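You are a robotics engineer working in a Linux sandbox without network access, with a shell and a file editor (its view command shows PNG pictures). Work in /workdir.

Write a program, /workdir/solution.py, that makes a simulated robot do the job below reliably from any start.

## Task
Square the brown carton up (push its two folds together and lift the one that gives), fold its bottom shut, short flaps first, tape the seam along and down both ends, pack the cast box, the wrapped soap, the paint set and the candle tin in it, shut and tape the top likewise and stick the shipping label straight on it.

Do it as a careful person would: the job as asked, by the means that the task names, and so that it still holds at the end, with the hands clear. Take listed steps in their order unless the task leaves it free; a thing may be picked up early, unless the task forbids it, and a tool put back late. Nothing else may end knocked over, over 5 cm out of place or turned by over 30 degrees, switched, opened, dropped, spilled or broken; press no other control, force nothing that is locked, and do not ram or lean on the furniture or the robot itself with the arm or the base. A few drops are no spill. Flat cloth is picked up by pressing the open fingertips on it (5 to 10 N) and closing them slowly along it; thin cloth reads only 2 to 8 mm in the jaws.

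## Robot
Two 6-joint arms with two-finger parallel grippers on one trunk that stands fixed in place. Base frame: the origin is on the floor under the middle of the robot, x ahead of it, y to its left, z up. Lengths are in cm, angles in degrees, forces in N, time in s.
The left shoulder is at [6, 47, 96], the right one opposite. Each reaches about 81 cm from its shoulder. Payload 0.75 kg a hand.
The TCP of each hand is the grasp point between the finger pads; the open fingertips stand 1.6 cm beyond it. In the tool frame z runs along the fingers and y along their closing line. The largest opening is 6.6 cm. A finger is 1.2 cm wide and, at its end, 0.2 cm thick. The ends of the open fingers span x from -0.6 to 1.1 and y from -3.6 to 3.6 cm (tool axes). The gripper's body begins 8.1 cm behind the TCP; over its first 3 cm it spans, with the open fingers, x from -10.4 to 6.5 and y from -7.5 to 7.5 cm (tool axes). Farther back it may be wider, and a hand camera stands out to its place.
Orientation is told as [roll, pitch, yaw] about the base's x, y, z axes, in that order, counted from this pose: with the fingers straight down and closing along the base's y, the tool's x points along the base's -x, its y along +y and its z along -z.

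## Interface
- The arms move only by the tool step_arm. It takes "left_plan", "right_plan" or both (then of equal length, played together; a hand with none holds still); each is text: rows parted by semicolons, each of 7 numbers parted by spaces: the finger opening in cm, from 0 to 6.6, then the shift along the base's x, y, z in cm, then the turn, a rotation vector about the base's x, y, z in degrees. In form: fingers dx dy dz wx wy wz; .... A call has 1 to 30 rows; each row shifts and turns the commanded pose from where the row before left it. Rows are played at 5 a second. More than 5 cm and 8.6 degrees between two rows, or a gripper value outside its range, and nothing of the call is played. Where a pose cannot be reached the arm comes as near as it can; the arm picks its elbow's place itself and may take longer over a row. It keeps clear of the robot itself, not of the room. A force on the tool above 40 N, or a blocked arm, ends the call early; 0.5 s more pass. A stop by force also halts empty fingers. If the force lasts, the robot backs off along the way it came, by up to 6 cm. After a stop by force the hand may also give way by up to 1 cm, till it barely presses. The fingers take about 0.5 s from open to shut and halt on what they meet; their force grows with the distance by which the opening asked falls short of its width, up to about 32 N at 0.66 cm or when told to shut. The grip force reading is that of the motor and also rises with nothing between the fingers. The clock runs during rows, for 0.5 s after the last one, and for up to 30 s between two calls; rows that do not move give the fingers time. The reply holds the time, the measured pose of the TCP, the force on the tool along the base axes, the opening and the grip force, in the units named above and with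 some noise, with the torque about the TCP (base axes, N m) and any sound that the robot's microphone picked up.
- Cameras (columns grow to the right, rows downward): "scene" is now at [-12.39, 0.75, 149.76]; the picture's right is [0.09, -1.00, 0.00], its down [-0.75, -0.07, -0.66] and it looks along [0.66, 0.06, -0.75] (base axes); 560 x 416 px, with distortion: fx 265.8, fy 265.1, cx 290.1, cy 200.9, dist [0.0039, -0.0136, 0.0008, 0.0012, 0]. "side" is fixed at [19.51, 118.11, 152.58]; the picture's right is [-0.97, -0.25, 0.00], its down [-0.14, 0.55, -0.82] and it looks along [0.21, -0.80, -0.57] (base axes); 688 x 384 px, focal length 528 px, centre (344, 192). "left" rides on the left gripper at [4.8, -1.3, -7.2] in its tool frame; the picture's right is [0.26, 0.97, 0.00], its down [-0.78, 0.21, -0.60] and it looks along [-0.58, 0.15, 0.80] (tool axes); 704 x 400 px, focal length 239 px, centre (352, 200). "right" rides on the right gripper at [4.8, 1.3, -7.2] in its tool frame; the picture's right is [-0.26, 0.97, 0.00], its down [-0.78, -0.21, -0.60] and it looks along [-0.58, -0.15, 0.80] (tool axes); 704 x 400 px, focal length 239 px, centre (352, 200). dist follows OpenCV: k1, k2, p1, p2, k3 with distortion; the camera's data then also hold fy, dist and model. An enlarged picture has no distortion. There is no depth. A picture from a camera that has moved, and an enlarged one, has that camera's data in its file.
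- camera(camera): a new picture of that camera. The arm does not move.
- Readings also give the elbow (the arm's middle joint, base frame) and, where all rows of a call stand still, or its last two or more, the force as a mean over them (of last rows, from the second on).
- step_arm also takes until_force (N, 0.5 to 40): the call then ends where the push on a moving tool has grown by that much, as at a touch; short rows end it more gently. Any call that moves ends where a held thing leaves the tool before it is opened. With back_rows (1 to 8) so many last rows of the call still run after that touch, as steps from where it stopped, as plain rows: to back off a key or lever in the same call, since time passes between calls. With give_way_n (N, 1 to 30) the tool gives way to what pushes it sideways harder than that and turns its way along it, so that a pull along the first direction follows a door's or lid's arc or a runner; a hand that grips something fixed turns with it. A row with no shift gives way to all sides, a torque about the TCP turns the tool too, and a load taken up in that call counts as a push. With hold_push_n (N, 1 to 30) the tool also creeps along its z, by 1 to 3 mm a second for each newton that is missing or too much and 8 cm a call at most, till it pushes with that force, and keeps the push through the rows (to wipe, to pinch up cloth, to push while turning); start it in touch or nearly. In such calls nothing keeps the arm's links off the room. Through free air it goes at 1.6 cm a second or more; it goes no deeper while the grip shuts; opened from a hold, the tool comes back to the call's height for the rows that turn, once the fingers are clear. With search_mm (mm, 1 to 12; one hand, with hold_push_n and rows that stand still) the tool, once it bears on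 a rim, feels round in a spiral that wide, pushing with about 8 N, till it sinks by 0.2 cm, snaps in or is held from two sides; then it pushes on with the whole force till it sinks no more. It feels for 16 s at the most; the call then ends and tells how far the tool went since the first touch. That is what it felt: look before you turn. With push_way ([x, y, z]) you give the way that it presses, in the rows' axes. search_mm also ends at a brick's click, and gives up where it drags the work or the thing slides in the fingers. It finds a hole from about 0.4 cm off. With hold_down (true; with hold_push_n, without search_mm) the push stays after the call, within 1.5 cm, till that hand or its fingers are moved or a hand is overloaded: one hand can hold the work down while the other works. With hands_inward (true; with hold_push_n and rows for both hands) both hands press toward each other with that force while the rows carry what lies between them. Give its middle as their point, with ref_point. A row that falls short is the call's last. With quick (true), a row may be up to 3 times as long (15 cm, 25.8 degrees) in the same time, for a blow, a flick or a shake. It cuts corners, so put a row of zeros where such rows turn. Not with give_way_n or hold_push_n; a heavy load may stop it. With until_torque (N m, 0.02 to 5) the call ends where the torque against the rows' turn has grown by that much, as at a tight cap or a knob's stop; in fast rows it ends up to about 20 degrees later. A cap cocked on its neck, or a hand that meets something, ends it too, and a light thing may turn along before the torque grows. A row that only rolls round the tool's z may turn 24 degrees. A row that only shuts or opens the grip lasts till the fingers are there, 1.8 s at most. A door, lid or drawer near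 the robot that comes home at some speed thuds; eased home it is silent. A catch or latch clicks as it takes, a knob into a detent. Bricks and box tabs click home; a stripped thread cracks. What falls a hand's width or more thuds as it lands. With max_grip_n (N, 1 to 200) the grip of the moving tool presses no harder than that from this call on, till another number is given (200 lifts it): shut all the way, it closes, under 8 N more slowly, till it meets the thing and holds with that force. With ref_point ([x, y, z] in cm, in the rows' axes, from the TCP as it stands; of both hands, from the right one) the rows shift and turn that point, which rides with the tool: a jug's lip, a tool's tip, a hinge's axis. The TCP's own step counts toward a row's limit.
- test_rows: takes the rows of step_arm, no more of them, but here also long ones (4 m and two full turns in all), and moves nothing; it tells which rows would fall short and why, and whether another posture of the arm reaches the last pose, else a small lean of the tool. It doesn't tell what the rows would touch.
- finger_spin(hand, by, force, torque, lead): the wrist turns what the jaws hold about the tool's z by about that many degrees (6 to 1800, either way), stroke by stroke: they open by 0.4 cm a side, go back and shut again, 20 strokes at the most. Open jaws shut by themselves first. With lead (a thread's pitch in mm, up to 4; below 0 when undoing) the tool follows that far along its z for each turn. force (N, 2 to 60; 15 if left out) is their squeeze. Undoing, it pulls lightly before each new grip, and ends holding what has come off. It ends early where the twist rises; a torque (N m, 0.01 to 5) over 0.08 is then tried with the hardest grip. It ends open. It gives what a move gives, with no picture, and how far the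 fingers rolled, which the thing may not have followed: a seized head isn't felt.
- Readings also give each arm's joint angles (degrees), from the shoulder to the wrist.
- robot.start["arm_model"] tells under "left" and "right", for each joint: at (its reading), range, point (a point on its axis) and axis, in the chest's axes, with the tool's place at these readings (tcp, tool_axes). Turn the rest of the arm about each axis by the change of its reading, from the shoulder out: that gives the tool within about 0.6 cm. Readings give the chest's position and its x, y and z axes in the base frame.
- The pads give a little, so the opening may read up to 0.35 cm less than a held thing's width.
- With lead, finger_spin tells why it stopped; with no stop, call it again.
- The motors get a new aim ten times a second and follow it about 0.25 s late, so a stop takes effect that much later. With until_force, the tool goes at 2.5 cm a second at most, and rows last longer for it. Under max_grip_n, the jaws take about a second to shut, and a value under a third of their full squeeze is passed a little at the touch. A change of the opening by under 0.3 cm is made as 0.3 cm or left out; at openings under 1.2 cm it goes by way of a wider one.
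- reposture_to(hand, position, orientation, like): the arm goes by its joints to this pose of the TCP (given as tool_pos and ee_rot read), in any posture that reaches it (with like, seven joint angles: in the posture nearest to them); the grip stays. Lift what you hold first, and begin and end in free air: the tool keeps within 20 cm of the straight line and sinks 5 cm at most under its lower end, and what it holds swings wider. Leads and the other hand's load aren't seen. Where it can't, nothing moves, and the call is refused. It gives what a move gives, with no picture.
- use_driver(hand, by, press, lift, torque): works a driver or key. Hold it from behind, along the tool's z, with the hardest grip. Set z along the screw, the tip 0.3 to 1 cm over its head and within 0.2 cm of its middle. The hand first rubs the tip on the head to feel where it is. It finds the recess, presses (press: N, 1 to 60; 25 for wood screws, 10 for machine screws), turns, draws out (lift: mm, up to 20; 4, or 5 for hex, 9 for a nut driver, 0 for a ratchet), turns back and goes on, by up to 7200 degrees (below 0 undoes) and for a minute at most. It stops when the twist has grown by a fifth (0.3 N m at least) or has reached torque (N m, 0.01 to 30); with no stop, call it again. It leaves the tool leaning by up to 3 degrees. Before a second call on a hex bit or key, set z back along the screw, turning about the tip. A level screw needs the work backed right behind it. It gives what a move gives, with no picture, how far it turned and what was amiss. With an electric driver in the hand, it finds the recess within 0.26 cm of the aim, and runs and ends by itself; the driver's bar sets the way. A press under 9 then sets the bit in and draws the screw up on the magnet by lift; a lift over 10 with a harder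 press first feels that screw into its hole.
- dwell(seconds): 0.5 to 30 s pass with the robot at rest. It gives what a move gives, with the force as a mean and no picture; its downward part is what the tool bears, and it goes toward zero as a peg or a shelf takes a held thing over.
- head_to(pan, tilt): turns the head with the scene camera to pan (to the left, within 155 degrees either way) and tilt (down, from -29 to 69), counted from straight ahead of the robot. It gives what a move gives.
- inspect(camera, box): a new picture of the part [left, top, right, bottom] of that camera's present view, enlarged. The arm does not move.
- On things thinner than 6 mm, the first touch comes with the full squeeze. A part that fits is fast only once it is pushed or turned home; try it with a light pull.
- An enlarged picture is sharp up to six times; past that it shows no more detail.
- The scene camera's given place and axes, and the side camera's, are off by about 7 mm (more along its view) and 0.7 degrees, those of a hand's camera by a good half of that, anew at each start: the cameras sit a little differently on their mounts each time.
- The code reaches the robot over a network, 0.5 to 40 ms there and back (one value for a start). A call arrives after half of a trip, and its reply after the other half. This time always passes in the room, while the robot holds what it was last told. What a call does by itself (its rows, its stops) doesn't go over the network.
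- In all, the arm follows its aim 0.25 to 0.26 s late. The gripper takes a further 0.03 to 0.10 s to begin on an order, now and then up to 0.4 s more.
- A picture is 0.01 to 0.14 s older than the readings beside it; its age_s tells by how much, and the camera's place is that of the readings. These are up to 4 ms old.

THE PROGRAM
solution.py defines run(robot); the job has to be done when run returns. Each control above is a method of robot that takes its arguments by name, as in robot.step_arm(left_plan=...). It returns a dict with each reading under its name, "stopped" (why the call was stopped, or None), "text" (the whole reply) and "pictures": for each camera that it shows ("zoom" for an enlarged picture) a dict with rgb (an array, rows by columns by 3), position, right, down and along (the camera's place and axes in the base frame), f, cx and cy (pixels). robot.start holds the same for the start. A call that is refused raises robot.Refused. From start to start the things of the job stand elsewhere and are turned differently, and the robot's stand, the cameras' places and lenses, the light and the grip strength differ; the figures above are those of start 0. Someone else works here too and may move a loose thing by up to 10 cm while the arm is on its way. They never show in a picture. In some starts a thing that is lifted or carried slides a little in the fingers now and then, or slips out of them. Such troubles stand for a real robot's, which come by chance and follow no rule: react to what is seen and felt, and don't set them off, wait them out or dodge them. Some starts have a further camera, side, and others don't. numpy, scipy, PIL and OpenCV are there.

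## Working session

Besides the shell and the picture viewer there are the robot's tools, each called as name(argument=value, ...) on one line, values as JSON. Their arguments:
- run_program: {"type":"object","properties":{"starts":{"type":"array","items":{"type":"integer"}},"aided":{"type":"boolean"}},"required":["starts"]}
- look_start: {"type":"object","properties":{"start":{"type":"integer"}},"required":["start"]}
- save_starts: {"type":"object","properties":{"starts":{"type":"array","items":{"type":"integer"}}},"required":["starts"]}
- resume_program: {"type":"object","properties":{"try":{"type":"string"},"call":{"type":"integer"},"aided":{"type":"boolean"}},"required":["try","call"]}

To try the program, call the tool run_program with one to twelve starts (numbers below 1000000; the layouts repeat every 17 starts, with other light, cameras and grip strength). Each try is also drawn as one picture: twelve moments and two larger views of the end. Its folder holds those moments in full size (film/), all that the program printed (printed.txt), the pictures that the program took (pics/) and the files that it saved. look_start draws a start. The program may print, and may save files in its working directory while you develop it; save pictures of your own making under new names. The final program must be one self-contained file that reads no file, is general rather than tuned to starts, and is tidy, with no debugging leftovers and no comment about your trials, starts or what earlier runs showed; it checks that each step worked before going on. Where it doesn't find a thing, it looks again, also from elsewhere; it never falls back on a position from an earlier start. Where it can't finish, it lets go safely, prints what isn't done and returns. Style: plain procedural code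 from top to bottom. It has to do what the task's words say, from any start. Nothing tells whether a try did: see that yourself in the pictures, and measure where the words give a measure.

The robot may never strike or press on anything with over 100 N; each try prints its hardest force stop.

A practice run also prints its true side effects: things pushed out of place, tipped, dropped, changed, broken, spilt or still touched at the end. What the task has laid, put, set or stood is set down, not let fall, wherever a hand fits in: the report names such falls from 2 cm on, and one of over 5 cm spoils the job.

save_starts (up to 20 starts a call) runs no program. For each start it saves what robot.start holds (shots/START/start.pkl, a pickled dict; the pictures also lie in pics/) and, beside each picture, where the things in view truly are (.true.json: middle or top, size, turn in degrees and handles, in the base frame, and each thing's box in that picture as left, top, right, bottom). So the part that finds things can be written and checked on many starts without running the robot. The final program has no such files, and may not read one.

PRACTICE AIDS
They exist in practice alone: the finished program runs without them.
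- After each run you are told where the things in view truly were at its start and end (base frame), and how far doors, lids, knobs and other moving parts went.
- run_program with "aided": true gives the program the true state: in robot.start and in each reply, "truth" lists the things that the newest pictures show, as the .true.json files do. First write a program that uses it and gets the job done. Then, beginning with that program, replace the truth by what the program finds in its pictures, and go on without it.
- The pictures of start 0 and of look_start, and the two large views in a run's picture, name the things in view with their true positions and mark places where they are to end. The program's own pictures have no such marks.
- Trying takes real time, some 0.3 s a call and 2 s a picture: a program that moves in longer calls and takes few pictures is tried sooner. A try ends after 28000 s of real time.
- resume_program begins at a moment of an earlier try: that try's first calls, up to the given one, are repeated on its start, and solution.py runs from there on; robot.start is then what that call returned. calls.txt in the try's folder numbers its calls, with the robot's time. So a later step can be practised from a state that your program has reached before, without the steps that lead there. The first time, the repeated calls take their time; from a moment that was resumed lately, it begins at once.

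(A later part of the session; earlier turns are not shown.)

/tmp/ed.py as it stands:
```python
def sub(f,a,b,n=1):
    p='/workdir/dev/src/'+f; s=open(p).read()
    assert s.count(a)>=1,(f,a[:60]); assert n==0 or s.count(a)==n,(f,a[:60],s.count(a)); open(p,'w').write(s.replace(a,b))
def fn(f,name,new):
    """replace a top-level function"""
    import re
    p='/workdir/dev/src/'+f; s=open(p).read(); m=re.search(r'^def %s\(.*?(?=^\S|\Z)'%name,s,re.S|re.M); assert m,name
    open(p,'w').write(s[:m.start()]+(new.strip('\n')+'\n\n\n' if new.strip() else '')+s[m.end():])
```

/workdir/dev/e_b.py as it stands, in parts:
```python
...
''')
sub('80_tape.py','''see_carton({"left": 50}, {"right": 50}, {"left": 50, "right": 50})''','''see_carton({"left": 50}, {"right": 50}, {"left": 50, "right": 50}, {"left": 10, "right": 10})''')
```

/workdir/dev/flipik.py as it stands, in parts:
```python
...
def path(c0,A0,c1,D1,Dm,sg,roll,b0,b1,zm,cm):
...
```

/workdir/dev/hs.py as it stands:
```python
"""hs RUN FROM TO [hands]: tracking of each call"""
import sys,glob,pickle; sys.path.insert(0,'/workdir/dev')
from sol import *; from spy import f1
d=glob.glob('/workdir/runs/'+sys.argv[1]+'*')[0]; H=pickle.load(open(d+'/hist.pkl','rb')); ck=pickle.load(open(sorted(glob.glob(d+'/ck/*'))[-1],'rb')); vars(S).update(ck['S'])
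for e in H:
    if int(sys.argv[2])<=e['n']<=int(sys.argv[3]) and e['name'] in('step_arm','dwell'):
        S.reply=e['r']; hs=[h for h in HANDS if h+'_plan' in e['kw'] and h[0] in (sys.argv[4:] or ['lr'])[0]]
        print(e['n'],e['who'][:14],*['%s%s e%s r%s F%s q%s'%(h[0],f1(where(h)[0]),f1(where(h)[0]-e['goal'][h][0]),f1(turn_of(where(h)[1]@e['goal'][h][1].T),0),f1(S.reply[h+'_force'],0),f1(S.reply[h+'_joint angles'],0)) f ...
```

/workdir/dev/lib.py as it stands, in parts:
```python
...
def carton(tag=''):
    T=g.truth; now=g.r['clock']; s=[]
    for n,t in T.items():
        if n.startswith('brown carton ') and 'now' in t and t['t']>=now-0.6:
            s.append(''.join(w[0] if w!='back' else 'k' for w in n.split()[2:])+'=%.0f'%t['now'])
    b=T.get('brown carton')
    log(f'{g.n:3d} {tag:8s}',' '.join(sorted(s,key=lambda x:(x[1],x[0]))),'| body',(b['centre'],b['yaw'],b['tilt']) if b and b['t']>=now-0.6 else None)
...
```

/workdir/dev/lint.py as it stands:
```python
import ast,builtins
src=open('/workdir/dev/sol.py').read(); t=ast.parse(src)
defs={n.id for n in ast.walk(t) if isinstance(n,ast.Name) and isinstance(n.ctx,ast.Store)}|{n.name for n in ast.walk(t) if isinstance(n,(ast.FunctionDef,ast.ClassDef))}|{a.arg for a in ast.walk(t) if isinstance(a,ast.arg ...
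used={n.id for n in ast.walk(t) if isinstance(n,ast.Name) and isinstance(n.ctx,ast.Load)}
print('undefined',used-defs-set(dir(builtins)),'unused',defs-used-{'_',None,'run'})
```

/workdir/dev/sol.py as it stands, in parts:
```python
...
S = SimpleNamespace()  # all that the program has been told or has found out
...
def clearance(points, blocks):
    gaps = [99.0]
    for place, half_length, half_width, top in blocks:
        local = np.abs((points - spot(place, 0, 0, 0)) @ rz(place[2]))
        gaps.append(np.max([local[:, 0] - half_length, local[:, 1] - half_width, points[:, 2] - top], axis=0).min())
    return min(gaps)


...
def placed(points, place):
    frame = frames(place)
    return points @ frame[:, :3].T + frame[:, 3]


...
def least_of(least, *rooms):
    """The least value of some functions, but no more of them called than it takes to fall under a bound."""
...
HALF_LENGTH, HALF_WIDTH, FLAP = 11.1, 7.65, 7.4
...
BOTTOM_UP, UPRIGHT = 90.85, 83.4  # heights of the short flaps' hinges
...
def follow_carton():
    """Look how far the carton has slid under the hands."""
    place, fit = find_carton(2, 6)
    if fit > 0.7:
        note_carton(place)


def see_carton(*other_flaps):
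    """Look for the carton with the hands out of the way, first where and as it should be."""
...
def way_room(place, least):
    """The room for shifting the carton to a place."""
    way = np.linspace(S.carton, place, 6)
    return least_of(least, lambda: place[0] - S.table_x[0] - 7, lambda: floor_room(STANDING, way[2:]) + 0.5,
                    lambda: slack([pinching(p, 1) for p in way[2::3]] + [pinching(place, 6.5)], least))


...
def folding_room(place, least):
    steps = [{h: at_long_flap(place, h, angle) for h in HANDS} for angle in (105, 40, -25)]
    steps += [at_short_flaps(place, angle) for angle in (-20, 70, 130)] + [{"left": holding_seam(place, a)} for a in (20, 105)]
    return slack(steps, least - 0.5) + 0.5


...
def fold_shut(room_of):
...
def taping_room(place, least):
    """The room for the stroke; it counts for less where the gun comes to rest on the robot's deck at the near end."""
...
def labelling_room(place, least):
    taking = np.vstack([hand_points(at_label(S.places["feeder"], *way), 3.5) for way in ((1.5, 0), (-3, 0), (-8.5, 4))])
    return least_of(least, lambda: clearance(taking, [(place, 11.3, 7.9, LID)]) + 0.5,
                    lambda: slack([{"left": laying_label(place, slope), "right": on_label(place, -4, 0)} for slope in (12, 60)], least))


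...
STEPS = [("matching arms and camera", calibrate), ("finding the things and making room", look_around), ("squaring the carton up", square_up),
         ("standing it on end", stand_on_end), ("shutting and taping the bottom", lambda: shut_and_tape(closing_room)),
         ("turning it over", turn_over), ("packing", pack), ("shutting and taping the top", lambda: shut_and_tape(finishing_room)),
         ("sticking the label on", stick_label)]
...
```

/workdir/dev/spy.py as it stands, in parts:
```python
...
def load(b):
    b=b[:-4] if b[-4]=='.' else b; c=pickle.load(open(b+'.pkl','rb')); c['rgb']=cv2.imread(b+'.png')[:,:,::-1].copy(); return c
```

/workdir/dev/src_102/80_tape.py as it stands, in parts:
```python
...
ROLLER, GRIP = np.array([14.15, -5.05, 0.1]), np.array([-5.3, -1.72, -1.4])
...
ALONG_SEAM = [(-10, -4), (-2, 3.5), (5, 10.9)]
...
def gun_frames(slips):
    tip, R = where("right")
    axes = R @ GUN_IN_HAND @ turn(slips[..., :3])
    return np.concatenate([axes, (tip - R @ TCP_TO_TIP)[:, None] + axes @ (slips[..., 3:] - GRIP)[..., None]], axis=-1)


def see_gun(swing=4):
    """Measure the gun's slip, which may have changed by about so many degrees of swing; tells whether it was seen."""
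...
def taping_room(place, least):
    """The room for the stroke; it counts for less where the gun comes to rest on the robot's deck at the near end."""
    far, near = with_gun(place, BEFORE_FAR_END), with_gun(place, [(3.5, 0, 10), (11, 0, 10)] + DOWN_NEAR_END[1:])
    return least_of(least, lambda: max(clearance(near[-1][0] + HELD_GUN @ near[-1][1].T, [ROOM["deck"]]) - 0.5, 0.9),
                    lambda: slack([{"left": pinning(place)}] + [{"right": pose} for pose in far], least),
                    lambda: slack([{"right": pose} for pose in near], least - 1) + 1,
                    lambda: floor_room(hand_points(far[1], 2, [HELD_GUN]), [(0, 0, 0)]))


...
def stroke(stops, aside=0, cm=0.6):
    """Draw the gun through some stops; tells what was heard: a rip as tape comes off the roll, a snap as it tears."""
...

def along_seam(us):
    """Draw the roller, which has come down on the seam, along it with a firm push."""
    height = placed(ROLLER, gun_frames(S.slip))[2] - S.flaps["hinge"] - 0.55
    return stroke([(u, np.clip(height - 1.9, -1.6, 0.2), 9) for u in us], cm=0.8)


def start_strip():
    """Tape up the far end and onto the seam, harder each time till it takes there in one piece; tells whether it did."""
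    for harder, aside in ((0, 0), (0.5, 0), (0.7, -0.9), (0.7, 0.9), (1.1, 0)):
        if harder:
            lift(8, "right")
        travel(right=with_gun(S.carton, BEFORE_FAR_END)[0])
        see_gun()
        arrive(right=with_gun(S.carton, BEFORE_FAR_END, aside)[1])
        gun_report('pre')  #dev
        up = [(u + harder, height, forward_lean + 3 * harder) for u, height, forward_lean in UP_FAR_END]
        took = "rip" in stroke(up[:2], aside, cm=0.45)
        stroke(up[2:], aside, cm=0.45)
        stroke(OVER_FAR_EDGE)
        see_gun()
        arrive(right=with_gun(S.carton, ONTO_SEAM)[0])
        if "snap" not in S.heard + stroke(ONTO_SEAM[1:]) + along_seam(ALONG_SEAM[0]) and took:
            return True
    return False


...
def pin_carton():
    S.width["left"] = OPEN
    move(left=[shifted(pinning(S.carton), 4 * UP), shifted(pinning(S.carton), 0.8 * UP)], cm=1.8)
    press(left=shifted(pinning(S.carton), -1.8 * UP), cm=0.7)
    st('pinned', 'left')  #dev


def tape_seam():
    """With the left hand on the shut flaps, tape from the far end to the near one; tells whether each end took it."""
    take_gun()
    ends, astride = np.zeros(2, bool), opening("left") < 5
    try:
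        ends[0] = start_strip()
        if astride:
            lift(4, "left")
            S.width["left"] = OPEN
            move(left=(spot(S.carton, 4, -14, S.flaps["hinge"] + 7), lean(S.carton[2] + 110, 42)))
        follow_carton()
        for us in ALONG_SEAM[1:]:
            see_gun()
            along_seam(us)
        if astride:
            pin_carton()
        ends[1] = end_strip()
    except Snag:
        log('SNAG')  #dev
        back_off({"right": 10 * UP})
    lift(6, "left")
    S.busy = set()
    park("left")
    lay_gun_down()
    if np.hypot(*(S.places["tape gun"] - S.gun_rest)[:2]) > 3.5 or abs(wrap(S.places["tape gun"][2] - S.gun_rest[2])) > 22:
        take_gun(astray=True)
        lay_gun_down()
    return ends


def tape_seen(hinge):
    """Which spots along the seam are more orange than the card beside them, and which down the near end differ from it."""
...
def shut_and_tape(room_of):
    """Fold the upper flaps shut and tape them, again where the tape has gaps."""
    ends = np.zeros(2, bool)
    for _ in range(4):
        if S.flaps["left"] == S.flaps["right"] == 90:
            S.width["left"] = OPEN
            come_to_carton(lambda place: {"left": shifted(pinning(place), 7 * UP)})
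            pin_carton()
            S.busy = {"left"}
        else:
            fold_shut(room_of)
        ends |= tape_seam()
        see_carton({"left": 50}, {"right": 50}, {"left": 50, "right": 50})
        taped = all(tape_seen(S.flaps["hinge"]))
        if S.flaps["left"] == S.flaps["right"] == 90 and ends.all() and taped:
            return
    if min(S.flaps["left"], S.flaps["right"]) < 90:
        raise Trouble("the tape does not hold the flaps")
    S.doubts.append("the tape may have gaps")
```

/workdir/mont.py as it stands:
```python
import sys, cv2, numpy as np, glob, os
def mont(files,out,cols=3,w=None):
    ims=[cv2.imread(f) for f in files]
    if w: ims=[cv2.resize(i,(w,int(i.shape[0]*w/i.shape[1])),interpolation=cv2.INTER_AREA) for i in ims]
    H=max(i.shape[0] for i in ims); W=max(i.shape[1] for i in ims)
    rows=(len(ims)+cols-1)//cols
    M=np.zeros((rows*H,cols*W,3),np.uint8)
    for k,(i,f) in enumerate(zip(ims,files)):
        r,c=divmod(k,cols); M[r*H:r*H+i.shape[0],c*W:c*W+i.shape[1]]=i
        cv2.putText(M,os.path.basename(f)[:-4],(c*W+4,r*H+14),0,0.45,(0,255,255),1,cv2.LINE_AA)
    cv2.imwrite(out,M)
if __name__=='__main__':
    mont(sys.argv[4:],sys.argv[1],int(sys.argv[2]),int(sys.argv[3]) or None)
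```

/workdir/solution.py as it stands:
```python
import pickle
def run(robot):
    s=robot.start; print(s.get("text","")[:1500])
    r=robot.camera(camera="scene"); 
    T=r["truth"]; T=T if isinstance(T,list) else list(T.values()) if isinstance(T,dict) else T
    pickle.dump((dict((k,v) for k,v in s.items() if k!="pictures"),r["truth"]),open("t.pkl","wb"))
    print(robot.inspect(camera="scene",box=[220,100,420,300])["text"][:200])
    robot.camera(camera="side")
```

View /workdir/v/a.png

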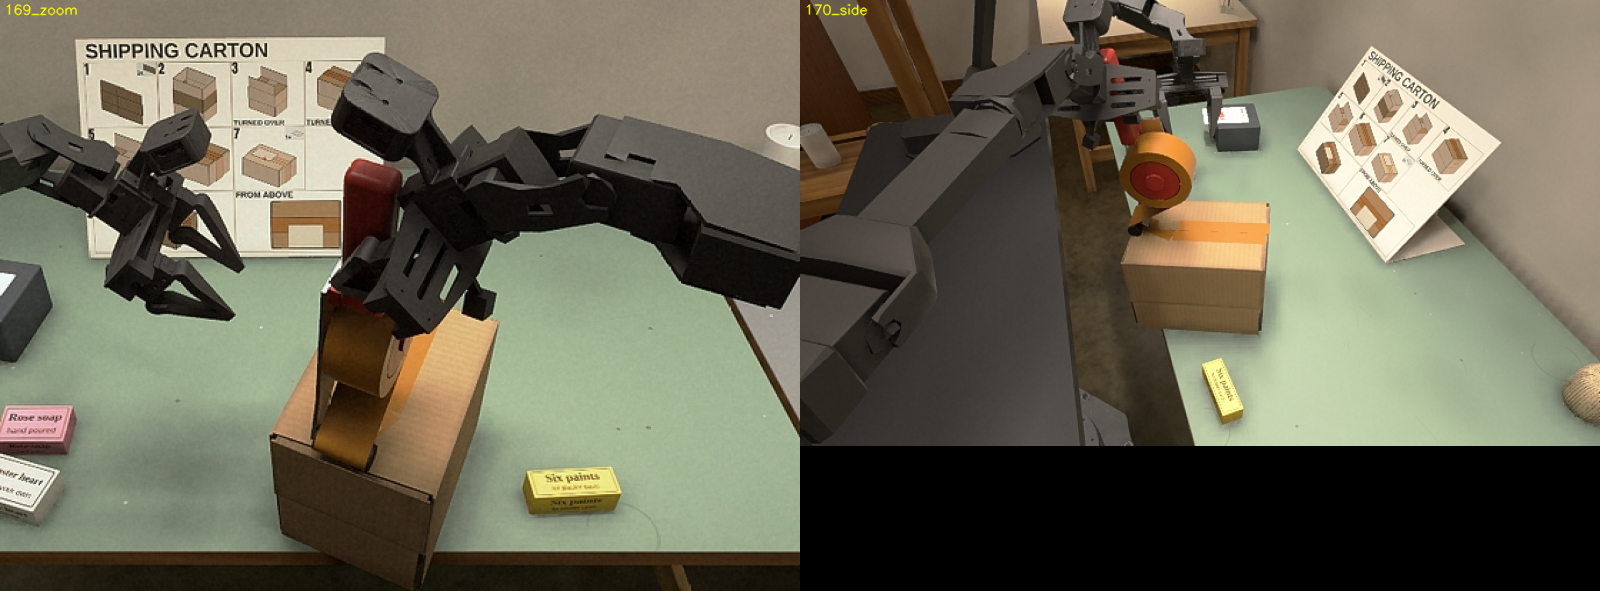

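```bash
cd /workdir; cat > /tmp/b.py <<'EOF'
import sys,pickle; sys.path.insert(0,'/workdir/dev')
from sol import *
ck=pickle.load(open('/workdir/runs/103_start374/ck/04.pkl','rb'))['S']; vars(S).update(ck)
print({k:(np.round(v[0],1),)+tuple(np.round(v[1:],1)) for k,v in S.blocks.items()})
for hinge,flaps in ((BOTTOM_UP,dict(short=0,left=0,right=0)),(UPRIGHT,dict(short=0,left=-30,right=0))):
  S.flaps.update(flaps,hinge=hinge)
  for x in (42,43.5,45,46.5):
    res=[]
    for y in np.arange(-18,6,1.5):
        for a in range(145,186,5):
            p=np.array([x,y,a],float)
            f,t=folding_room(p,-9),taping_room(p,-9)
            w=way_room(p,-9) if hinge==BOTTOM_UP else labelling_room(p,-9)
            res.append((min(f,t,w),y,a,f,t,w))
    res.sort(reverse=True); print(hinge,x,[tuple(float(round(v,1)) for v in r) for r in res[:3]])
EOF
time python3 /tmp/b.py; cat dev/src/90_label.py | head -60; sed -n 1,75p dev/src/85_pack.py
```

```text
{'table': (array([40,  0,  0]), np.float64(200.0), np.float64(200.0), np.float64(74.0)), 'deck': (array([-12.5,   0. ,   0. ]), np.float64(30.0), np.float64(62.0), np.float64(83.0)), 'mast': (array([-22,   0,   0]), np.float64(5.0), np.float64(5.0), np.float64(150.0)), ('leaflet', 0): (array([98.5,  9.8,  0. ]), np.int64(20), np.int64(25), np.int64(80)), ('leaflet', 1): (array([102.3,   9.8,   0. ]), np.int64(20), np.int64(25), np.int64(86)), ('leaflet', 2): (array([106.1,   9.8,   0. ]), np.int64(20), np.int64(25), np.int64(92)), ('leaflet', 3): (array([109.9,   9.8,   0. ]), np.int64(20), np.int64(25), np.int64(101)), ('feeder', 0): (array([65. , 43. , -8.9]), np.float64(6.0), np.float64(5.9), np.float64(81.5)), ('feeder', 1): (array([59.1, 44. , -8.9]), np.float64(2.3), np.float64(3.8), np.float64(81.5)), ('candle tin', 0):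 (array([38.1, 43.6,  0. ]), np.float64(2.7), np.float64(2.7), np.float64(77.7)), ('wrapped soap', 0): (array([47.2, 32.5, 89.5]), np.float64(3.9), np.float64(2.6), np.float64(76.6)), ('cast box', 0): (array([39.1, 32.6, 72.5]), np.float64(4.2), np.float64(2.7), np.float64(77.0)), ('tape gun', 0): (array([ 62.3, -26.9,  49.3]), np.float64(5.2), np.float64(5.2), np.float64(79.8)), ('tape gun', 1): (array([ 56. , -38.1,  49.3]), np.float64(6.5), np.float64(1.2), np.float64(78.6)), ('tape gun', 2): (array([ 70.6, -23.8,  49.3]), np.float64(3.8), np.float64(2.8), np.float64(79.6)), ('paint set', 0): (array([ 38.8, -26.4, -86.6]), np.float64(4.6), np.float64(1.7), np.float64(77.2)), 'carton': (array([44.7, -0.1, 89.3]), np.float64(11.3), np.float64(7.8), np.float64(98.6))}
90.85 42 [(0.5, -7.5, 160.0, 2.1, 0.5, 1.9), (-0.3, -6.0, 155.0, 1.8, -0.3, 2.0), (-0.4, -3.0, 150.0, 1.5, -0.4, 1.6)]
90.85 43.5 [(-2.4, -7.5, 155.0, -0.2, -2.4, 1.7), (-3.3, -6.0, 150.0, -0.9, -3.3, 2.1), (-4.2, -4.5, 145.0, -1.9, -4.2, 2.4)]
90.85 45 [(-5.8, -7.5, 150.0, -2.9, -5.4, -5.8), (-6.3, -6.0, 145.0, -3.9, -6.3, -3.5), (-7.1, -9.0, 150.0, -3.8, -6.2, -7.1)]
90.85 46.5 [(-8.9, -10.5, 150.0, -5.9, -8.3, -8.9), (-9.1, -9.0, 165.0, -1.1, -2.2, -9.1), (-9.2, -9.0, 145.0, -6.6, -9.2, -6.6)]
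83.4 42 [(2.4, -6.0, 165.0, 2.4, 2.7, 7.4), (2.4, -4.5, 160.0, 2.4, 2.7, 6.6), (2.3, -7.5, 165.0, 2.3, 2.7, 7.5)]
83.4 43.5 [(2.1, -7.5, 165.0, 2.5, 2.1, 7.2), (1.7, -4.5, 160.0, 1.7, 2.1, 6.3), (1.7, -6.0, 165.0, 1.7, 1.8, 6.8)]
83.4 45 [(0.9, -7.5, 165.0, 1.3, 0.9, 6.6), (0.5, -4.5, 160.0, 0.5, 0.9, 5.3), (0.4, -6.0, 165.0, 0.4, 0.5, 5.7)]
83.4 46.5 [(-0.3, -7.5, 165.0, 0.1, -0.3, 5.5), (-0.7, -4.5, 160.0, -0.7, -0.5, 4.2), (-0.8, -6.0, 165.0, -0.8, -0.8, 4.5)]
# ---------------------------------------------------------------- the label
LID = UPRIGHT + 0.6
LABEL_ASIDE = -3.2
LABEL_EDGES = (LABEL_ASIDE - 3.8, LABEL_ASIDE + 3.8)
HELD_LABEL = [("white", np.vstack([grid((u,), LABEL_EDGES, (z,)) for u, z in ((5.5, 95.3), (0, 94), (-4.9, 91.1))]))]
STUCK_LABEL = [("white", grid((-5.7, 5.7), LABEL_EDGES, (LID,)))]


def at_label(place, depth, up=0):
    """The left fingers above and below the label's near edge, so deep along it; steeper and higher over the robot's deck."""
    cramped = np.interp(spot(place, -28, 0, 0)[0], (13, 20), (1, 0))
    return spot(place, depth - 8.3, 0, 81.6 + up + cramped * min(1.5 - depth, 3)), lean(place[2], 22 + 20 * cramped, 90)


def laying_label(place, slope):
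    """The left hand with the label's far end on the carton."""
    c, s = cos_sin(slope)
    return spot(place, 9.9 * c - 5.7, LABEL_ASIDE, LID + 0.1 + 9.9 * s), lean(place[2] + 180, 35, 90)


def on_label(place, u, height):
    return spot(place, u, LABEL_ASIDE, LID + height), lean(place[2] - 90, 65)


def labelling_room(place, least):
    taking = np.vstack([hand_points(at_label(S.places["feeder"], *way), 3.5) for way in ((1.5, 0), (-3, 0), (-8.5, 4))])
    return least_of(least, lambda: clearance(taking, [(place, 11.3, 7.9, LID)]) + 0.5,
                    lambda: slack([{"left": laying_label(place, slope), "right": on_label(place, -4, 0)} for slope in (12, 60)], least))


def view_label(point, shown=None):
    """A view in which the label is white all over, with its print and in any light."""
    picture = view(point, 11, shown)
    picture["colours"][np.isin(picture["colours"], [list(COLOURS).index(name) for name in ("pink", "red")])] = list(COLOURS).index("white")
    return picture


def label_on_feeder():
    """The place that the feeder would have if the label lay straight on it, or None where the label is gone."""
    place, fit = locate(view_label(spot(S.places["feeder"], -2.6, 0, 81.5)), SHAPES["feeder"][:1], S.places["feeder"], 3, 24)
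    log('  on feeder', place, '%.2f' % fit)  #dev
    return place if fit > 0.6 else None


def take_label():
    S.width["left"] = 3.5
    come_to("feeder", lambda place: {"left": at_label(place, -6, 7)})
    come_to("feeder", lambda place: {"left": at_label(place, -4, 1)})
    label = label_on_feeder()
    if label is None:
        raise Trouble("the label is not on its feeder")
    arrive(left=at_label(label, -2.5, 0.2))
    press(left=at_label(label, 1.5), cm=0.7)
    jaws(left=0)
    st('label', 'left')  #dev
    press(left=[at_label(label, -0.5, 1), at_label(label, -8.5, 4)], cm=0.6)
    press(left=at_label(label, -10, 18), cm=1.5)
    S.load["left"], S.taken_from["left"] = [grid((-3.8, 3.8), (-2, 2), (5, 9.9))], (at_label(label, 1.5, 0.5), 14, -1)


# ---------------------------------------------------------------- turning the carton over
DIAGONAL = 34.6  # degrees between the carton's length and the line through two opposite corners
GRIP_BEFORE, GRIP_AFTER, ALOFT = 84.3, 81.1, 96.0  # heights of that line
SHELL = sheet(22.6, 15.7, (TABLE - GRIP_BEFORE, 0, GRIP_AFTER - TABLE))


def rolled_axes(place, rolled):
    return rz(place[2]) @ turn(rolled * rz(-DIAGONAL)[:, 0])


def at_corners(place, z, dip, rolled=0, squeeze=1.2):
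    """Open hands astride two opposite upright edges, the carton rolled about the line between them."""
    axes, inset = rolled_axes(place, rolled), 0.707 * (OPEN / 2 + squeeze)
    return {h: (spot(place, 0, 0, z) + axes @ (s * (11.3 - inset), -s * (7.85 - inset), 0),
                axes @ lean(45 + 90 * s, min(dip, 52.5 + 7.5 * s))) for h, s in SIDE.items()}


def lifting(middle, count):
    return [at_corners(S.carton + (middle - S.carton) * t, 87.5 + (ALOFT - 87.5) * t**0.6, 60 - 45 * t**3)
            for t in np.linspace(0, 1, count + 1)]


def rolling(middle, count):
    return [at_corners(middle, ALOFT, 15 * cos_sin(rolled)[0], rolled) for rolled in np.linspace(0, 180, count + 1)[1:]]


def lowering(middle, end, dip, count):
    return [at_corners(middle + (end - middle) * min(1, 2 * t), ALOFT + (GRIP_AFTER + 1.6 - ALOFT) * t,
                       -15 - (dip - 15) * min(1, 2 * t), 180) for t in np.linspace(0, 1, count + 1)[1:]]


def upright_place(end):
    return end + (0, 0, 180 - 2 * DIAGONAL)


def plan_turning():
    def room_aloft(middle, least):
        swept = np.vstack([SHELL @ rolled_axes((0, 0, 0), rolled).T for rolled in range(0, 181, 30)]) + ALOFT * UP
        return least_of(least, lambda: slack(rolling(middle, 9)[::-1] + lifting(middle, 4)[1:], least),
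                        lambda: floor_room(swept, [middle]))

    def room_below(option, least):
        end, dip = option
        leaving = at_corners(end, GRIP_AFTER + 8, -dip, 180, -3)
        return least_of(least, lambda: end[0] - S.table_x[0] - 10, lambda: floor_room(STANDING, [upright_place(end)]),
                        lambda: slack(lowering(middle, end, dip, 4)[::-1] + [leaving], least),
                        lambda: slack([pinching(upright_place(end))]))

    middle = choose(places_near(np.array([38, -6, 120]), range(100, 141, 10)), room_aloft)[0]
    return middle, *choose([(cost + 0.01 * abs(dip - 48), (end, dip)) for cost, end in places_near(middle, range(90, 141, 10))
                            for dip in (36, 48, 60)], room_below)[0]


def roll_over():
    """Squeeze the carton between two corners and roll it over in the air."""
    S.width.update(left=OPEN, right=OPEN)
    come_to_carton(lambda place: at_corners(place, GRIP_BEFORE + 9, 60, squeeze=-3.5))
    S.flaps["hinge"] = UPRIGHT
    middle, end, dip = plan_turning()
    move(**at_corners(S.carton, GRIP_BEFORE, 60, squeeze=-2), cm=1.6)
    press(**at_corners(S.carton, GRIP_BEFORE, 60), cm=0.5)
    st('in')  #dev
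    press(**per_hand(lifting(middle, 10)), cm=1.5)
    st('up')  #dev
    press(**per_hand(rolling(middle, 24)), cm=1.5, degrees=6)
    st('180')  #dev
    press(**per_hand(lowering(middle, end, dip, 10)), cm=1.2, degrees=4)
    press(**at_corners(end, GRIP_AFTER + 0.5, -dip, 180, 0.9), cm=0.3)
    st('down')  #dev
    press(**at_corners(end, GRIP_AFTER - 0.2, -dip, 180, -2), cm=0.5)
    move(**at_corners(end, GRIP_AFTER + 12, -dip, 180, -5))
    note_carton(upright_place(end), short=0, left=0, right=0)


def turn_over():
real	0m20.910s
user	0m20.972s
sys	0m0.067s
```

```bash
cd /workdir; cat > /tmp/c.py <<'EOF'
import glob,re,sys,pickle
sys.path.insert(0,'/workdir/dev')
n=0;bad=0
for d in sorted(glob.glob('/workdir/runs/*_start*')):
    b=d.split('/')[-1]
    if int(b[:3])<84: continue
    try: L=open(d+'/log.txt').read().splitlines(); H={e['n']:e for e in pickle.load(open(d+'/hist.pkl','rb'))}
    except Exception: continue
    segs=[]
    for l in L:
        m=re.match(r'\s*(\d+)\s+\((-4|3\.5|10\.9),(?:np.float64\()?(-?[\d.]+)\)?,9\) true \(([^)]*)\)',l)
        if m:
            e=H.get(int(m.group(1))); segs.append('%s:c%.1f t%s F%.0f'%(m.group(2),float(m.group(3)),m.group(4).split(',')[2],e['r']['right_force'][2] if e else 99))
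        m=re.match(r'\s*\d+\s+tape \[([^\]]*)\]\s*\[([^\]]*)\]',l)
        if m:
            v=[float(x) for x in m.group(1).split()]; n+=1
            pat=''.join('#' if x>.28 else '.' for x in v)
            if '.' in pat or n%6==0: print(b[:3],b[9:],'L%d'%(int(b[9:])%17),pat,' | '.join(segs[-3:]))
            bad+='.' in pat; segs=[]
print(n,bad)
EOF
python3 /tmp/c.py; for s in 375 377 381 382; do python3 - <<EOF
import re
L=[l.split() for l in open('/workdir/runs/102_start$s/calls.txt')]
print($s, ''.join({'step_arm':'s','inspect':'i','dwell':'D'}.get(l[3],'?') for l in L).count('issssssis'))
EOF
done
```

```text
084 206 L2 #.......... 
084 206 L2 ........... 
084 209 L5 ########### 
084 220 L16 ########### 
085 221 L0 ........... 
085 223 L2 ##########. 
085 223 L2 ........... 
085 226 L5 ........... 
085 226 L5 ########### 
085 228 L7 ........... 
085 232 L11 ##.....#### 
085 232 L11 ##....##### 
085 232 L11 #####.##### 
085 232 L11 ........... 
085 236 L15 ########### 
085 236 L15 ........... 
085 237 L16 #####..#### 
085 237 L16 #####..#### 
085 237 L16 #####..#### 
085 237 L16 ........... 
085 237 L16 #####..#### 
085 237 L16 #####..#### 
088 256 L1 ........... 
088 256 L1 ........... -4:c-1.6 t-6.8 F1 | -4:c-1.6 t-6.8 F0 | -4:c-1.6 t-6.8 F0
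088 258 L3 ........... 
088 259 L4 #########.. -4:c-0.7 t1.1 F4 | 3.5:c-0.6 t1.1 F4 | 10.9:c-0.6 t1.2 F-9
088 259 L4 ........... 
088 259 L4 #####...... -4:c-1.0 t1.2 F1 | 3.5:c-0.7 t1.2 F0 | 10.9:c-0.0 t1.2 F-2
088 261 L6 ........... 
088 262 L7 ########### -4:c-1.0 t1.1 F4 | 3.5:c-1.0 t1.1 F6 | 10.9:c-0.9 t1.0 F-3
088 262 L7 ........... 
088 263 L8 ##########. -4:c-0.5 t1.1 F4 | 3.5:c-0.6 t1.1 F2 | 10.9:c-0.6 t1.2 F-5
088 263 L8 ........... 
088 263 L8 ########### -4:c-0.6 t1.2 F3 | 3.5:c-0.5 t1.3 F3 | 10.9:c0.2 t1.2 F2
088 264 L9 ........... 
088 266 L11 ........... 
088 266 L11 ########### -4:c-1.1 t1.2 F4 | 3.5:c-1.1 t1.2 F2 | 10.9:c-0.2 t1.2 F2
088 267 L12 ........... 
088 268 L13 ........... 
088 268 L13 ########### -4:c-1.4 t1.2 F4 | 3.5:c-1.3 t1.2 F3 | 10.9:c-1.1 t0.8 F-3
088 269 L14 ........... 
091 273 L1 ........... 
091 273 L1 ########### -4:c-0.8 t1.2 F4 | 3.5:c-0.8 t1.3 F2 | 10.9:c-0.7 t0.6 F-2
091 274 L2 ........... 
091 275 L3 ########### -4:c-0.7 t1.1 F5 | 3.5:c-0.7 t1.1 F5 | 10.9:c-0.5 t1.0 F-2
091 275 L3 ........... 
091 276 L4 ........... 
091 276 L4 #.....###.. -4:c-1.6 t0.7 F-1 | 3.5:c-1.6 t0.8 F1 | 10.9:c-1.0 t1.2 F6
091 276 L4 ########### -4:c-0.7 t1.2 F6 | 3.5:c-0.6 t1.2 F5 | 10.9:c-0.5 t1.2 F-2
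091 277 L5 ........... 
091 280 L8 ........... 
091 280 L8 ########### -4:c-0.5 t1.1 F2 | 3.5:c-0.5 t1.2 F4 | 10.9:c-0.2 t1.2 F3
091 282 L10 ........... 
091 284 L12 ........... 
091 284 L12 ########### -4:c-0.6 t1.1 F2 | 3.5:c-0.6 t1.2 F2 | 10.9:c-0.4 t1.2 F0
091 286 L14 ........... 
091 287 L15 ........... 
091 288 L16 ........... 
091 288 L16 ########... -4:c-0.9 t1.2 F0 | 3.5:c-1.0 t1.3 F0 | 10.9:c-0.1 t1.3 F-2
091 288 L16 ########### -4:c-1.0 t1.3 F3 | 3.5:c-0.9 t1.3 F1 | 10.9:c-0.6 t1.3 F-0
091 289 L0 ##########. -4:c-1.1 t1.0 F4 | 3.5:c-0.7 t1.1 F2 | 10.9:c-0.6 t1.1 F-5
091 289 L0 ........... 
095 350 L10 ........... 
095 408 L0 ........... 
095 410 L2 ........... 
095 412 L4 ........... 
095 413 L5 ........... 
095 415 L7 ########### -4:c-1.0 t1.1 F4 | 3.5:c-1.1 t1.1 F2 | 10.9:c-0.4 t1.2 F-3
095 415 L7 ........... 
095 415 L7 ########... -4:c-1.0 t1.2 F6 | 3.5:c-0.8 t1.1 F6 | 10.9:c-0.8 t-1.3 F-4
095 417 L9 ########### -4:c-0.9 t1.2 F5 | 3.5:c-1.0 t1.1 F6 | 10.9:c-0.8 t1.1 F-6
095 417 L9 ........... 
095 419 L11 ........... 
095 419 L11 ########### -4:c-1.0 t1.2 F4 | 3.5:c-1.0 t1.2 F4 | 10.9:c-0.2 t1.3 F2
095 422 L14 ........... 
095 424 L16 ........... 
095 424 L16 ########### -4:c-1.1 t1.2 F3 | 3.5:c-1.1 t1.2 F2 | 10.9:c-1.0 t0.7 F-3
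164 59
375 3
377 2
381 3
382 5
```

```bash
cd /workdir/dev; grep -n "doubts" src/*.py; cat > e105.py <<'EOF'
from ed import *
F='80_tape.py'
fn(F,'along_seam','''def along_seam(us, deeper):
    """Draw the roller, which has come down on the seam, along it with a firm push, and deeper where that has faded."""
    height = placed(ROLLER, gun_frames(S.slip))[2] - S.flaps["hinge"] - 0.55
    deeper += 0.4 * (S.reply["right_force"][2] < 2)
    return stroke([(u, np.clip(height - 1.9, -1.6, 0.2) - deeper, 9) for u in us], cm=0.8)
''')
sub(F,'def start_strip():','def start_strip(deeper):')
sub(F,'along_seam(ALONG_SEAM[0]) and took','along_seam(ALONG_SEAM[0], deeper) and took')
sub(F,'def tape_seam():','def tape_seam(deeper):')
sub(F,'ends[0] = start_strip()','ends[0] = start_strip(deeper)')
sub(F,'''        follow_carton()
        for us in ALONG_SEAM[1:]:
            see_gun()
            along_seam(us)
        if astride:
            pin_carton()
''','''        follow_carton()
        may_tip = S.carton[0] - S.table_x[0] < HALF_LENGTH + 1
        if astride and may_tip:
            pin_carton()
        for us in ALONG_SEAM[1:]:
            see_gun()
            along_seam(us, deeper)
        if astride and not may_tip:
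            pin_carton()
''')
sub(F,'''    """Fold the upper flaps shut and tape them, again where the tape has gaps."""
    ends = np.zeros(2, bool)
    for _ in range(4):''','''    """Fold the upper flaps shut and tape them, again and harder where the tape has gaps."""
    ends = np.zeros(2, bool)
    for deeper in (0, 0.3, 0.7, 1):''')
sub(F,'ends |= tape_seam()','ends |= tape_seam(deeper)')
sub(F,'''S.doubts.append("the tape may have gaps")''','''S.doubts.append("the %s tape may have gaps" % ("top" if S.flaps["hinge"] == UPRIGHT else "bottom"))''')
sub(F,'''    return least_of(least, lambda: max(clearance(near[-1][0]''','''    return least_of(least, lambda: place[0] - S.table_x[0] - 8,
                    lambda: max(clearance(near[-1][0]''')
EOF
python3 e105.py; cd ..; cat > dev/x_tape.py <<'EOF'

def one_pass():
    log('ends', tape_seam(0.7))
    see_carton({"left": 50}, {"right": 50}, {"left": 50, "right": 50})
    log('seen', all(tape_seen(S.flaps["hinge"])))
STEPS[4:] = [("fold", lambda: fold_shut(closing_room)), ("tape", one_pass)]
EOF
./build 103_start374 5 -x dev/x_tape.py; python3 dev/lint.py; python3 - <<'EOF'
import pickle,glob
seen={}
for d in sorted(glob.glob('/workdir/runs/09[15]_start*')):
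    ck=pickle.load(open(sorted(glob.glob(d+'/ck/*'))[-1],'rb'))['S']; seen.setdefault(int(d.split('start')[-1])%17,[]).append((float(ck['table_x'][0]),round(float(ck['carton'][0]),1)))
print(sorted(seen.items()))
EOF
```

```text
src/20_camera.py:47:    S.goal, S.aim, S.taken_from, S.doubts, S.standing = {}, {}, {}, [], False
src/80_tape.py:275:    S.doubts.append("the tape may have gaps")
src/85_pack.py:263:            S.doubts.append("the %s may not lie well in the carton" % name)
src/90_label.py:101:        S.doubts.append("the label may not lie straight on the carton")
src/99.py:49:    print("Finished" + "".join(", but " + doubt for doubt in S.doubts) + ".")
try 103_start374 call 106
undefined set() unused set()
Traceback (most recent call last):
  File "<stdin>", line 4, in <module>
KeyError: 'carton'
```

resume_program(try="103_start374", call=106, aided=true)

```text
start 374: the program ran to its end; ended at 346 s after 50 calls; force stops 0; side effects: none; picture: runs/105_start374/film.png
truly, at the start (base frame, cm): brown carton middle [42.9, 10.0, 74.2], turned -78.0 degrees; cast box middle [39.6, 32.8, 75.5], turned -108.0 degrees; brown carton inside top [38.8, 9.1, 81.8], turned -78.0 degrees; wrapped soap middle [47.6, 32.6, 75.3], turned -90.0 degrees; paint set middle [39.3, -26.5, 75.6], turned -86.0 degrees; candle tin middle [38.5, 43.7, 75.8], turned -109.0 degrees; shipping label middle [62.8, 43.6, 81.5], turned -102.0 degrees; brown carton back bottom flap middle [37.5, -6.5, 75.1], turned to 0.0 degrees (shut 90.0, open 0.0); brown carton front bottom flap middle [34.4, 8.2, 74.2], turned to 0.0 degrees (shut 90.0, open 0.0); brown carton left bottom flap middle [34.1, 11.7, 74.8], turned to 0.0 degrees (shut 90.0, open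 0.0); brown carton right bottom flap middle [38.6, -9.8, 74.4], turned to -0.0 degrees (shut 90.0, open 0.0); brown carton back wall middle [45.9, -4.7, 75.1], turned to 178.0 degrees (shut 90.0, open 0.0); brown carton left wall middle [42.2, 13.4, 74.8], turned to 2.0 degrees (shut 90.0, open 0.0); label feeder middle [65.3, 43.1, 77.7], turned -102.0 degrees; brown carton right wall middle [46.7, -8.2, 74.4], turned to 2.0 degrees (shut 90.0, open 0.0); brown carton left top flap middle [50.3, 15.1, 74.8], turned to 0.0 degrees (shut 90.0, open 0.0)
truly, at the end (base frame, cm): brown carton middle [40.3, -14.9, 86.4], turned -19.0 degrees; cast box middle [39.6, 32.8, 75.5], turned -108.0 degrees; brown carton inside top [42.8, -7.6, 90.6], turned -19.0 degrees; wrapped soap middle [47.6, 32.6, 75.3], turned -90.0 degrees; paint set middle [39.3, -26.5, 75.6], turned -86.0 degrees; candle tin middle [38.5, 43.7, 75.8], turned -109.0 degrees; shipping label middle [62.8, 43.6, 81.5], turned -102.0 degrees; candle jar middle [51.0, -75.5, 77.0], turned -90.0 degrees
truly, parts that move: brown carton back bottom flap turns from 90 (shut) to 0 (open) degrees: 0 at the start, -0.9 to 90.6 on the way, 89.9 at the end; brown carton front bottom flap turns from 90 (shut) to 0 (open) degrees: 0 at the start, -1 to 90.6 on the way, 90.5 at the end; brown carton left bottom flap turns from 90 (shut) to 0 (open) degrees: 0 at the start, -1.3 to 170.8 on the way, 99.4 at the end; brown carton right bottom flap turns from 90 (shut) to 0 (open) degrees: -0 at the start, -2.5 to 169.8 on the way, 98.7 at the end; brown carton back wall turns from 90 (shut) to 0 (open) degrees: 178 at the start, 45 to 178 on the way, 92.4 at the end; brown carton left wall turns from 90 (shut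) to 0 (open) degrees: 2 at the start, 2 to 135 on the way, 87.6 at the end; brown carton right wall turns from 90 (shut) to 0 (open) degrees: 2 at the start, 2 to 135 on the way, 87.6 at the end; brown carton left top flap turns from 90 (shut) to 0 (open) degrees: 0 at the start, 0 to 0 on the way, -0 at the end
```

```bash
cd /workdir; ./lgs 105_start374 5 5 zzzz 200 | sed 's/np.float64(\(-*[0-9]*\.[0-9]\)[0-9]*)/\1/' | tail -32; python3 dev/hs.py 105_start374 20 36 r | grep " r(" | cut -c1-120; python3 - <<'EOF'
import pickle,glob
seen={}
for d in sorted(glob.glob('/workdir/runs/09[15]_start*')):
    ck=pickle.load(open(sorted(glob.glob(d+'/ck/*'))[-1],'rb'))['S']
    if 'carton' in ck: seen.setdefault(int(d.split('start')[-1])%17,[]).append((float(ck['table_x'][0]),round(float(ck['carton'][0]),1)))
print(sorted(seen.items()))
EOF
```

```text
121 (-9.1,-2.2,4) true (-13.1,-0.3,-2.9) -est (-2.0,-0.3,-0.1) dR (0,1,7) T0.53 C (-0.1,0.3,-0.2) r
122 (-9.3,0.5,7) true (-12.6,-0.6,0.3) -est (-1.9,-0.3,0.0) dR (-0,1,7) T0.30 C (-0.1,0.3,-0.2) 
123 (-11,3.2,8) true (-11.3,-1.0,3.2) -est (0.1,-0.5,-0.2) dR (-0,1,0) T-0.10 C (-0.1,0.3,-0.2) 
124 saw0.71 true (-11.3,-1.0,3.2) -est (0.5,-0.2,0.1) dR (-0,1,0) slip (-0,1,3) (0.7,-0.0,-0.3)
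127 ! stroke<start_strip ['heard: rip']
127 (-9.3,-0.8,8) true (-9.1,0.3,1.2) -est (0.4,0.3,0.2) dR (-1,-0,1) T-0.08 C (-0.1,0.3,-0.2) r
128 ! stroke<along_seam ['heard: rip, rip']
128 (-4,-1.6,9) true (-3.9,0.5,1.1) -est (0.6,0.6,0.1) dR (-2,-1,0) T-0.00 C (-0.1,0.3,-0.2) rr
131 carton [ 41.72 -6.94 157.71] [ 0.05 -0.23 -0.29] 0.95 | (38.8,-13.8,86.4) -22 90
133 pinned l e(-0.5,-0.5,1.6) F(9,-6,12) | (38.8,-14.0,86.4) -22 90
134 saw0.74 true (-3.5,0.3,1.1) -est (0.4,-0.1,0.1) dR (-1,-1,-0) slip (-0,-1,2) (0.6,0.0,-0.3)
135 ! stroke<along_seam ['heard: rip']
135 (3.5,-1.5,9) true (3.2,0.2,1.1) -est (0.3,0.5,0.1) dR (-0,-3,0) T-0.01 C (-0.1,0.1,0.3) r
136 saw0.77 true (3.2,0.2,1.1) -est (0.3,-0.2,0.2) dR (-0,-3,0) slip (-0,-3,2) (0.7,-0.0,-0.3)
137 ! stroke<along_seam ['heard: rip, rip']
137 (10.9,-1.6,9) true (11.0,0.1,1.1) -est (0.3,0.5,0.2) dR (1,-5,-0) T-0.34 C (-0.1,0.1,0.3) rr
139 (13.9,1.5,75) true (14.3,0.4,2.1) -est (0.2,0.6,-0.7) dR (-0,-5,-1) T-0.49 C (-0.1,0.1,0.3) 
140 saw0.67 true (14.3,0.4,2.1) -est (-0.3,-0.2,0.2) dR (-0,-5,-1) slip (0,-5,-1) (0.6,0.0,-0.2)
141 near true (13.1,-0.7,-0.6) -est (-0.3,-0.2,0.3) dR (-1,-5,-1) T-0.46 C (-0.1,0.1,0.3) 
142 ! stroke<end_strip ['heard: rip']
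142 (10.6,-3.6,68) true (12.1,-1.4,-3.6) -est (-0.2,0.2,0.1) dR (0,-6,-1) T-0.52 C (1.1,-0.7,3.3) r
143 ! stroke<end_strip ['heard: snap']
143 (16,8,35) true (17.0,-1.4,8.0) -est (-0.2,0.4,0.1) dR (1,-7,-1) T-0.19 C (1.1,-0.7,3.3) s
152 gun [ 59.75 -30.8 50.64] 0.94 [ 60.25 -31.06 75.46] 0.65
152 ends [ True True]
154 carton [ 42.86 -7.74 161.27] [ 0.07 -0.07 0.27] 0.94 95 90 90 | (40.3,-14.9,86.4) -19 90
154 carton [ 42.86 -7.8 160.9 ] [ 0.07 -0.13 -0.1 ] 0.87 95 50 90 | (40.3,-14.9,86.4) -19 90
154 carton [ 42.86 -7.74 161.09] [ 0.07 -0.07 0.09] 0.86 95 90 50 | (40.3,-14.9,86.4) -19 90
154 carton [ 42.56 -8.36 158.15] [-0.23 -0.69 -2.85] 0.78 95 50 50 | (40.3,-14.9,86.4) -19 90
156 tape [0.68 0.66 0.65 0.65 0.65 0.63 0.64 0.63 0.62 0.61 0.6 ] [1.14 1.11 1.06 0.3 0.01]
156 seen True
156 == END t=345 wall=199 | (40.3,-14.9,86.4) -19 90
[(0, [(33.0, 41.5), (33.0, 41.4)]), (1, [(18.0, 38.6), (18.0, 34.9)]), (2, [(18.0, 39.5), (18.0, 38.2)]), (3, [(18.0, 40.3)]), (4, [(18.0, 30.0), (18.0, 39.0)]), (5, [(18.0, 39.4), (18.0, 37.2)]), (7, [(18.0, 38.4)]), (8, [(18.0, 39.4)]), (9, [(18.0, 39.8)]), (10, [(18.0, 32.7), (18.0, 31.9)]), (11, [(18.0, 38.8)]), (12, [(18.0, 37.6)]), (14, [(18.0, 39.4), (18.0, 38.2)]), (15, [(18.0, 39.3)]), (16, [(18.0, 38.2), (18.0, 38.4)])]
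```

```bash
cd /workdir; ./build final; python3 dev/lint.py; cp solution.py dev/final_106.py; rm -rf dev/src_106; cp -r dev/src dev/src_106; grep -n "  # " solution.py | cut -c1-190; grep -n "print(\|open(\|truth\|pickle\|import " solution.py | cut -c1-150; awk 'length>145' solution.py | wc -l; diff dev/final_102.py solution.py | grep -c '^[<>]'
cat > dev/tapes.py <<'EOF'
"""the last tape-check picture of bottom and top of each final run"""
import sys,glob,re,shutil,subprocess,json
import numpy as np
fs=[]
for d in sorted(glob.glob('/workdir/runs/%s_start*'%sys.argv[1])):
    L=[l.split() for l in open(d+'/calls.txt')]
    idx=[i for i,l in enumerate(L) if l[3] in('inspect','camera')]
    ps=sorted(p for p in glob.glob(d+'/pics/*.png') if not p.split('/')[-1].startswith('000'))
    m=dict(zip(idx,ps)); got=[]
    for i in idx:   # a check ends a row of pictures that follows a long wait-free park, and is the most enlarged
        if i+1<len(L) and L[i+1][3]=='step_arm' and L[i-1][3]=='inspect' and L[i-2][3]=='step_arm' and L[i-3][3]=='inspect' or (i+1<len(L) and L[i+1][3]=='step_arm' and L[i-1][3]=='inspect' and L[i-2][3]=='inspect'):
            got.append(i)
    import cv2
    best=[]
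    for i in got:
        im=cv2.imread(m[i]).astype(float); h,w=im.shape[:2]; c=im[h//4:3*h//4,w//3:2*w//3]
        o=((c[...,2]>1.25*c[...,1])&(c[...,0]<0.42*c[...,2])&(c[...,2]>90)).mean(); dark=(im.max(2)<60).mean()
        if o>0.08: best.append((i,m[i],json.load(open(m[i][:-3]+'json'))['f']))
    groups=[]
    for b in best:
        if groups and b[0]-groups[-1][-1][0]<75: groups[-1].append(b)
        else: groups.append([b])
    b=groups[0][-1]; q='/tmp/%s_b%d.png'%(d.split('start')[-1],b[0]+1); shutil.copy(b[1],q); fs.append(q)
subprocess.run(['python3','/workdir/mont.py','/workdir/v/a.png','4','320']+fs)
EOF
python3 dev/tapes.py 102
```

```text
final 2072 lines
undefined set() unused set()
16:S = SimpleNamespace()  # all that the program has been told or has found out
88:PLAY = np.array([0.2, 0.82, 0.5, 0, 0, 0])  # how far each joint trails its aim
251:        "mast": ((-22, 0, 0), 5, 5, 150.0)}  # each a block: place, half length, half width, top
359:HEAD = 0, 42  # pan and tilt
498:COLOURS = {  # logarithms of red to green, blue to green and brightness, each against those of the table top
508:MISTAKEN = {"pink": "white", "yellow": "brown orange", "orange": "yellow", "brown": "orange"}  # in glare, shade or print
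522:SHAPES = {  # a shape is a list of convex parts, each with its colour
528:             ("red", cuboid(13, 2.1, -1.6, 1.6, -8.8, -1.72))]  # hub, roll and handle; x runs toward the roller, z along it
532:FOOTPRINTS = {name: [(0, 0, *size)] for name, size in GOODS.items()}  # u, v, length, width, height
537:DOUBTED, IGNORED = (0.4, 0.5), (0.4, 0.1)  # the value and the weight that hidden points have in a fit
762:         "wrapped soap": (1, 0, 90), "cast box": (1, 0, 90)}  # side of the table, usual heading and its range
806:            if fit > 0.8 or fit_at(picture, SHAPES[name], before) < fit - 0.06:  # else too little of it shows
1041:            S.hover = np.clip(S.hover + (0.25 if first == 0 else -0.17), 0, 0.7)  # too low lifts it all, too high slips over
1079:            behind_wall = where("right")[0][2] > TABLE + 10 and behind("right")[2] < 1.8  # and not on top of it
1155:BOTTOM_UP, UPRIGHT = 90.85, 83.4  # heights of the short flaps' hinges
1249:        jaws(force=12 if h == "left" else 22, **{h: 0})  # the left pads give where the hands' dips change unlike
1344:    if S.flaps["hinge"] == UPRIGHT:  # the spread flap is too soft to stand against the other one
1653:DIAGONAL = 34.6  # degrees between the carton's length and the line through two opposite corners
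1654:GRIP_BEFORE, GRIP_AFTER, ALOFT = 84.3, 81.1, 96.0  # heights of that line
1753:    axes = rz(place[2] + 90) @ rx(min(0, 6 * (3.2 - u))) @ lean(0, dip, 180)  # leaning away from a near short flap
1831:            tilt = hold[1][2, 1]  # a tilted hand sinks as it shuts, and draws the thing away from the robot before it lifts it
2000:    S.taken.add("feeder")  # without its label it is no longer looked for
2:from itertools import islice
3:from types import SimpleNamespace
5:import cv2
6:import numpy as np
7:from scipy.optimize import least_squares
8:from scipy.spatial.transform import Rotation
2054:            print("The %s hand stays where it is." % h)
2069:            print("Stopped: %s. Not done: %s." % (trouble, ", ".join(words for words, _ in STEPS[i:])))
2072:    print("Finished" + "".join(", but " + doubt for doubt in S.doubts) + ".")
1
33
```

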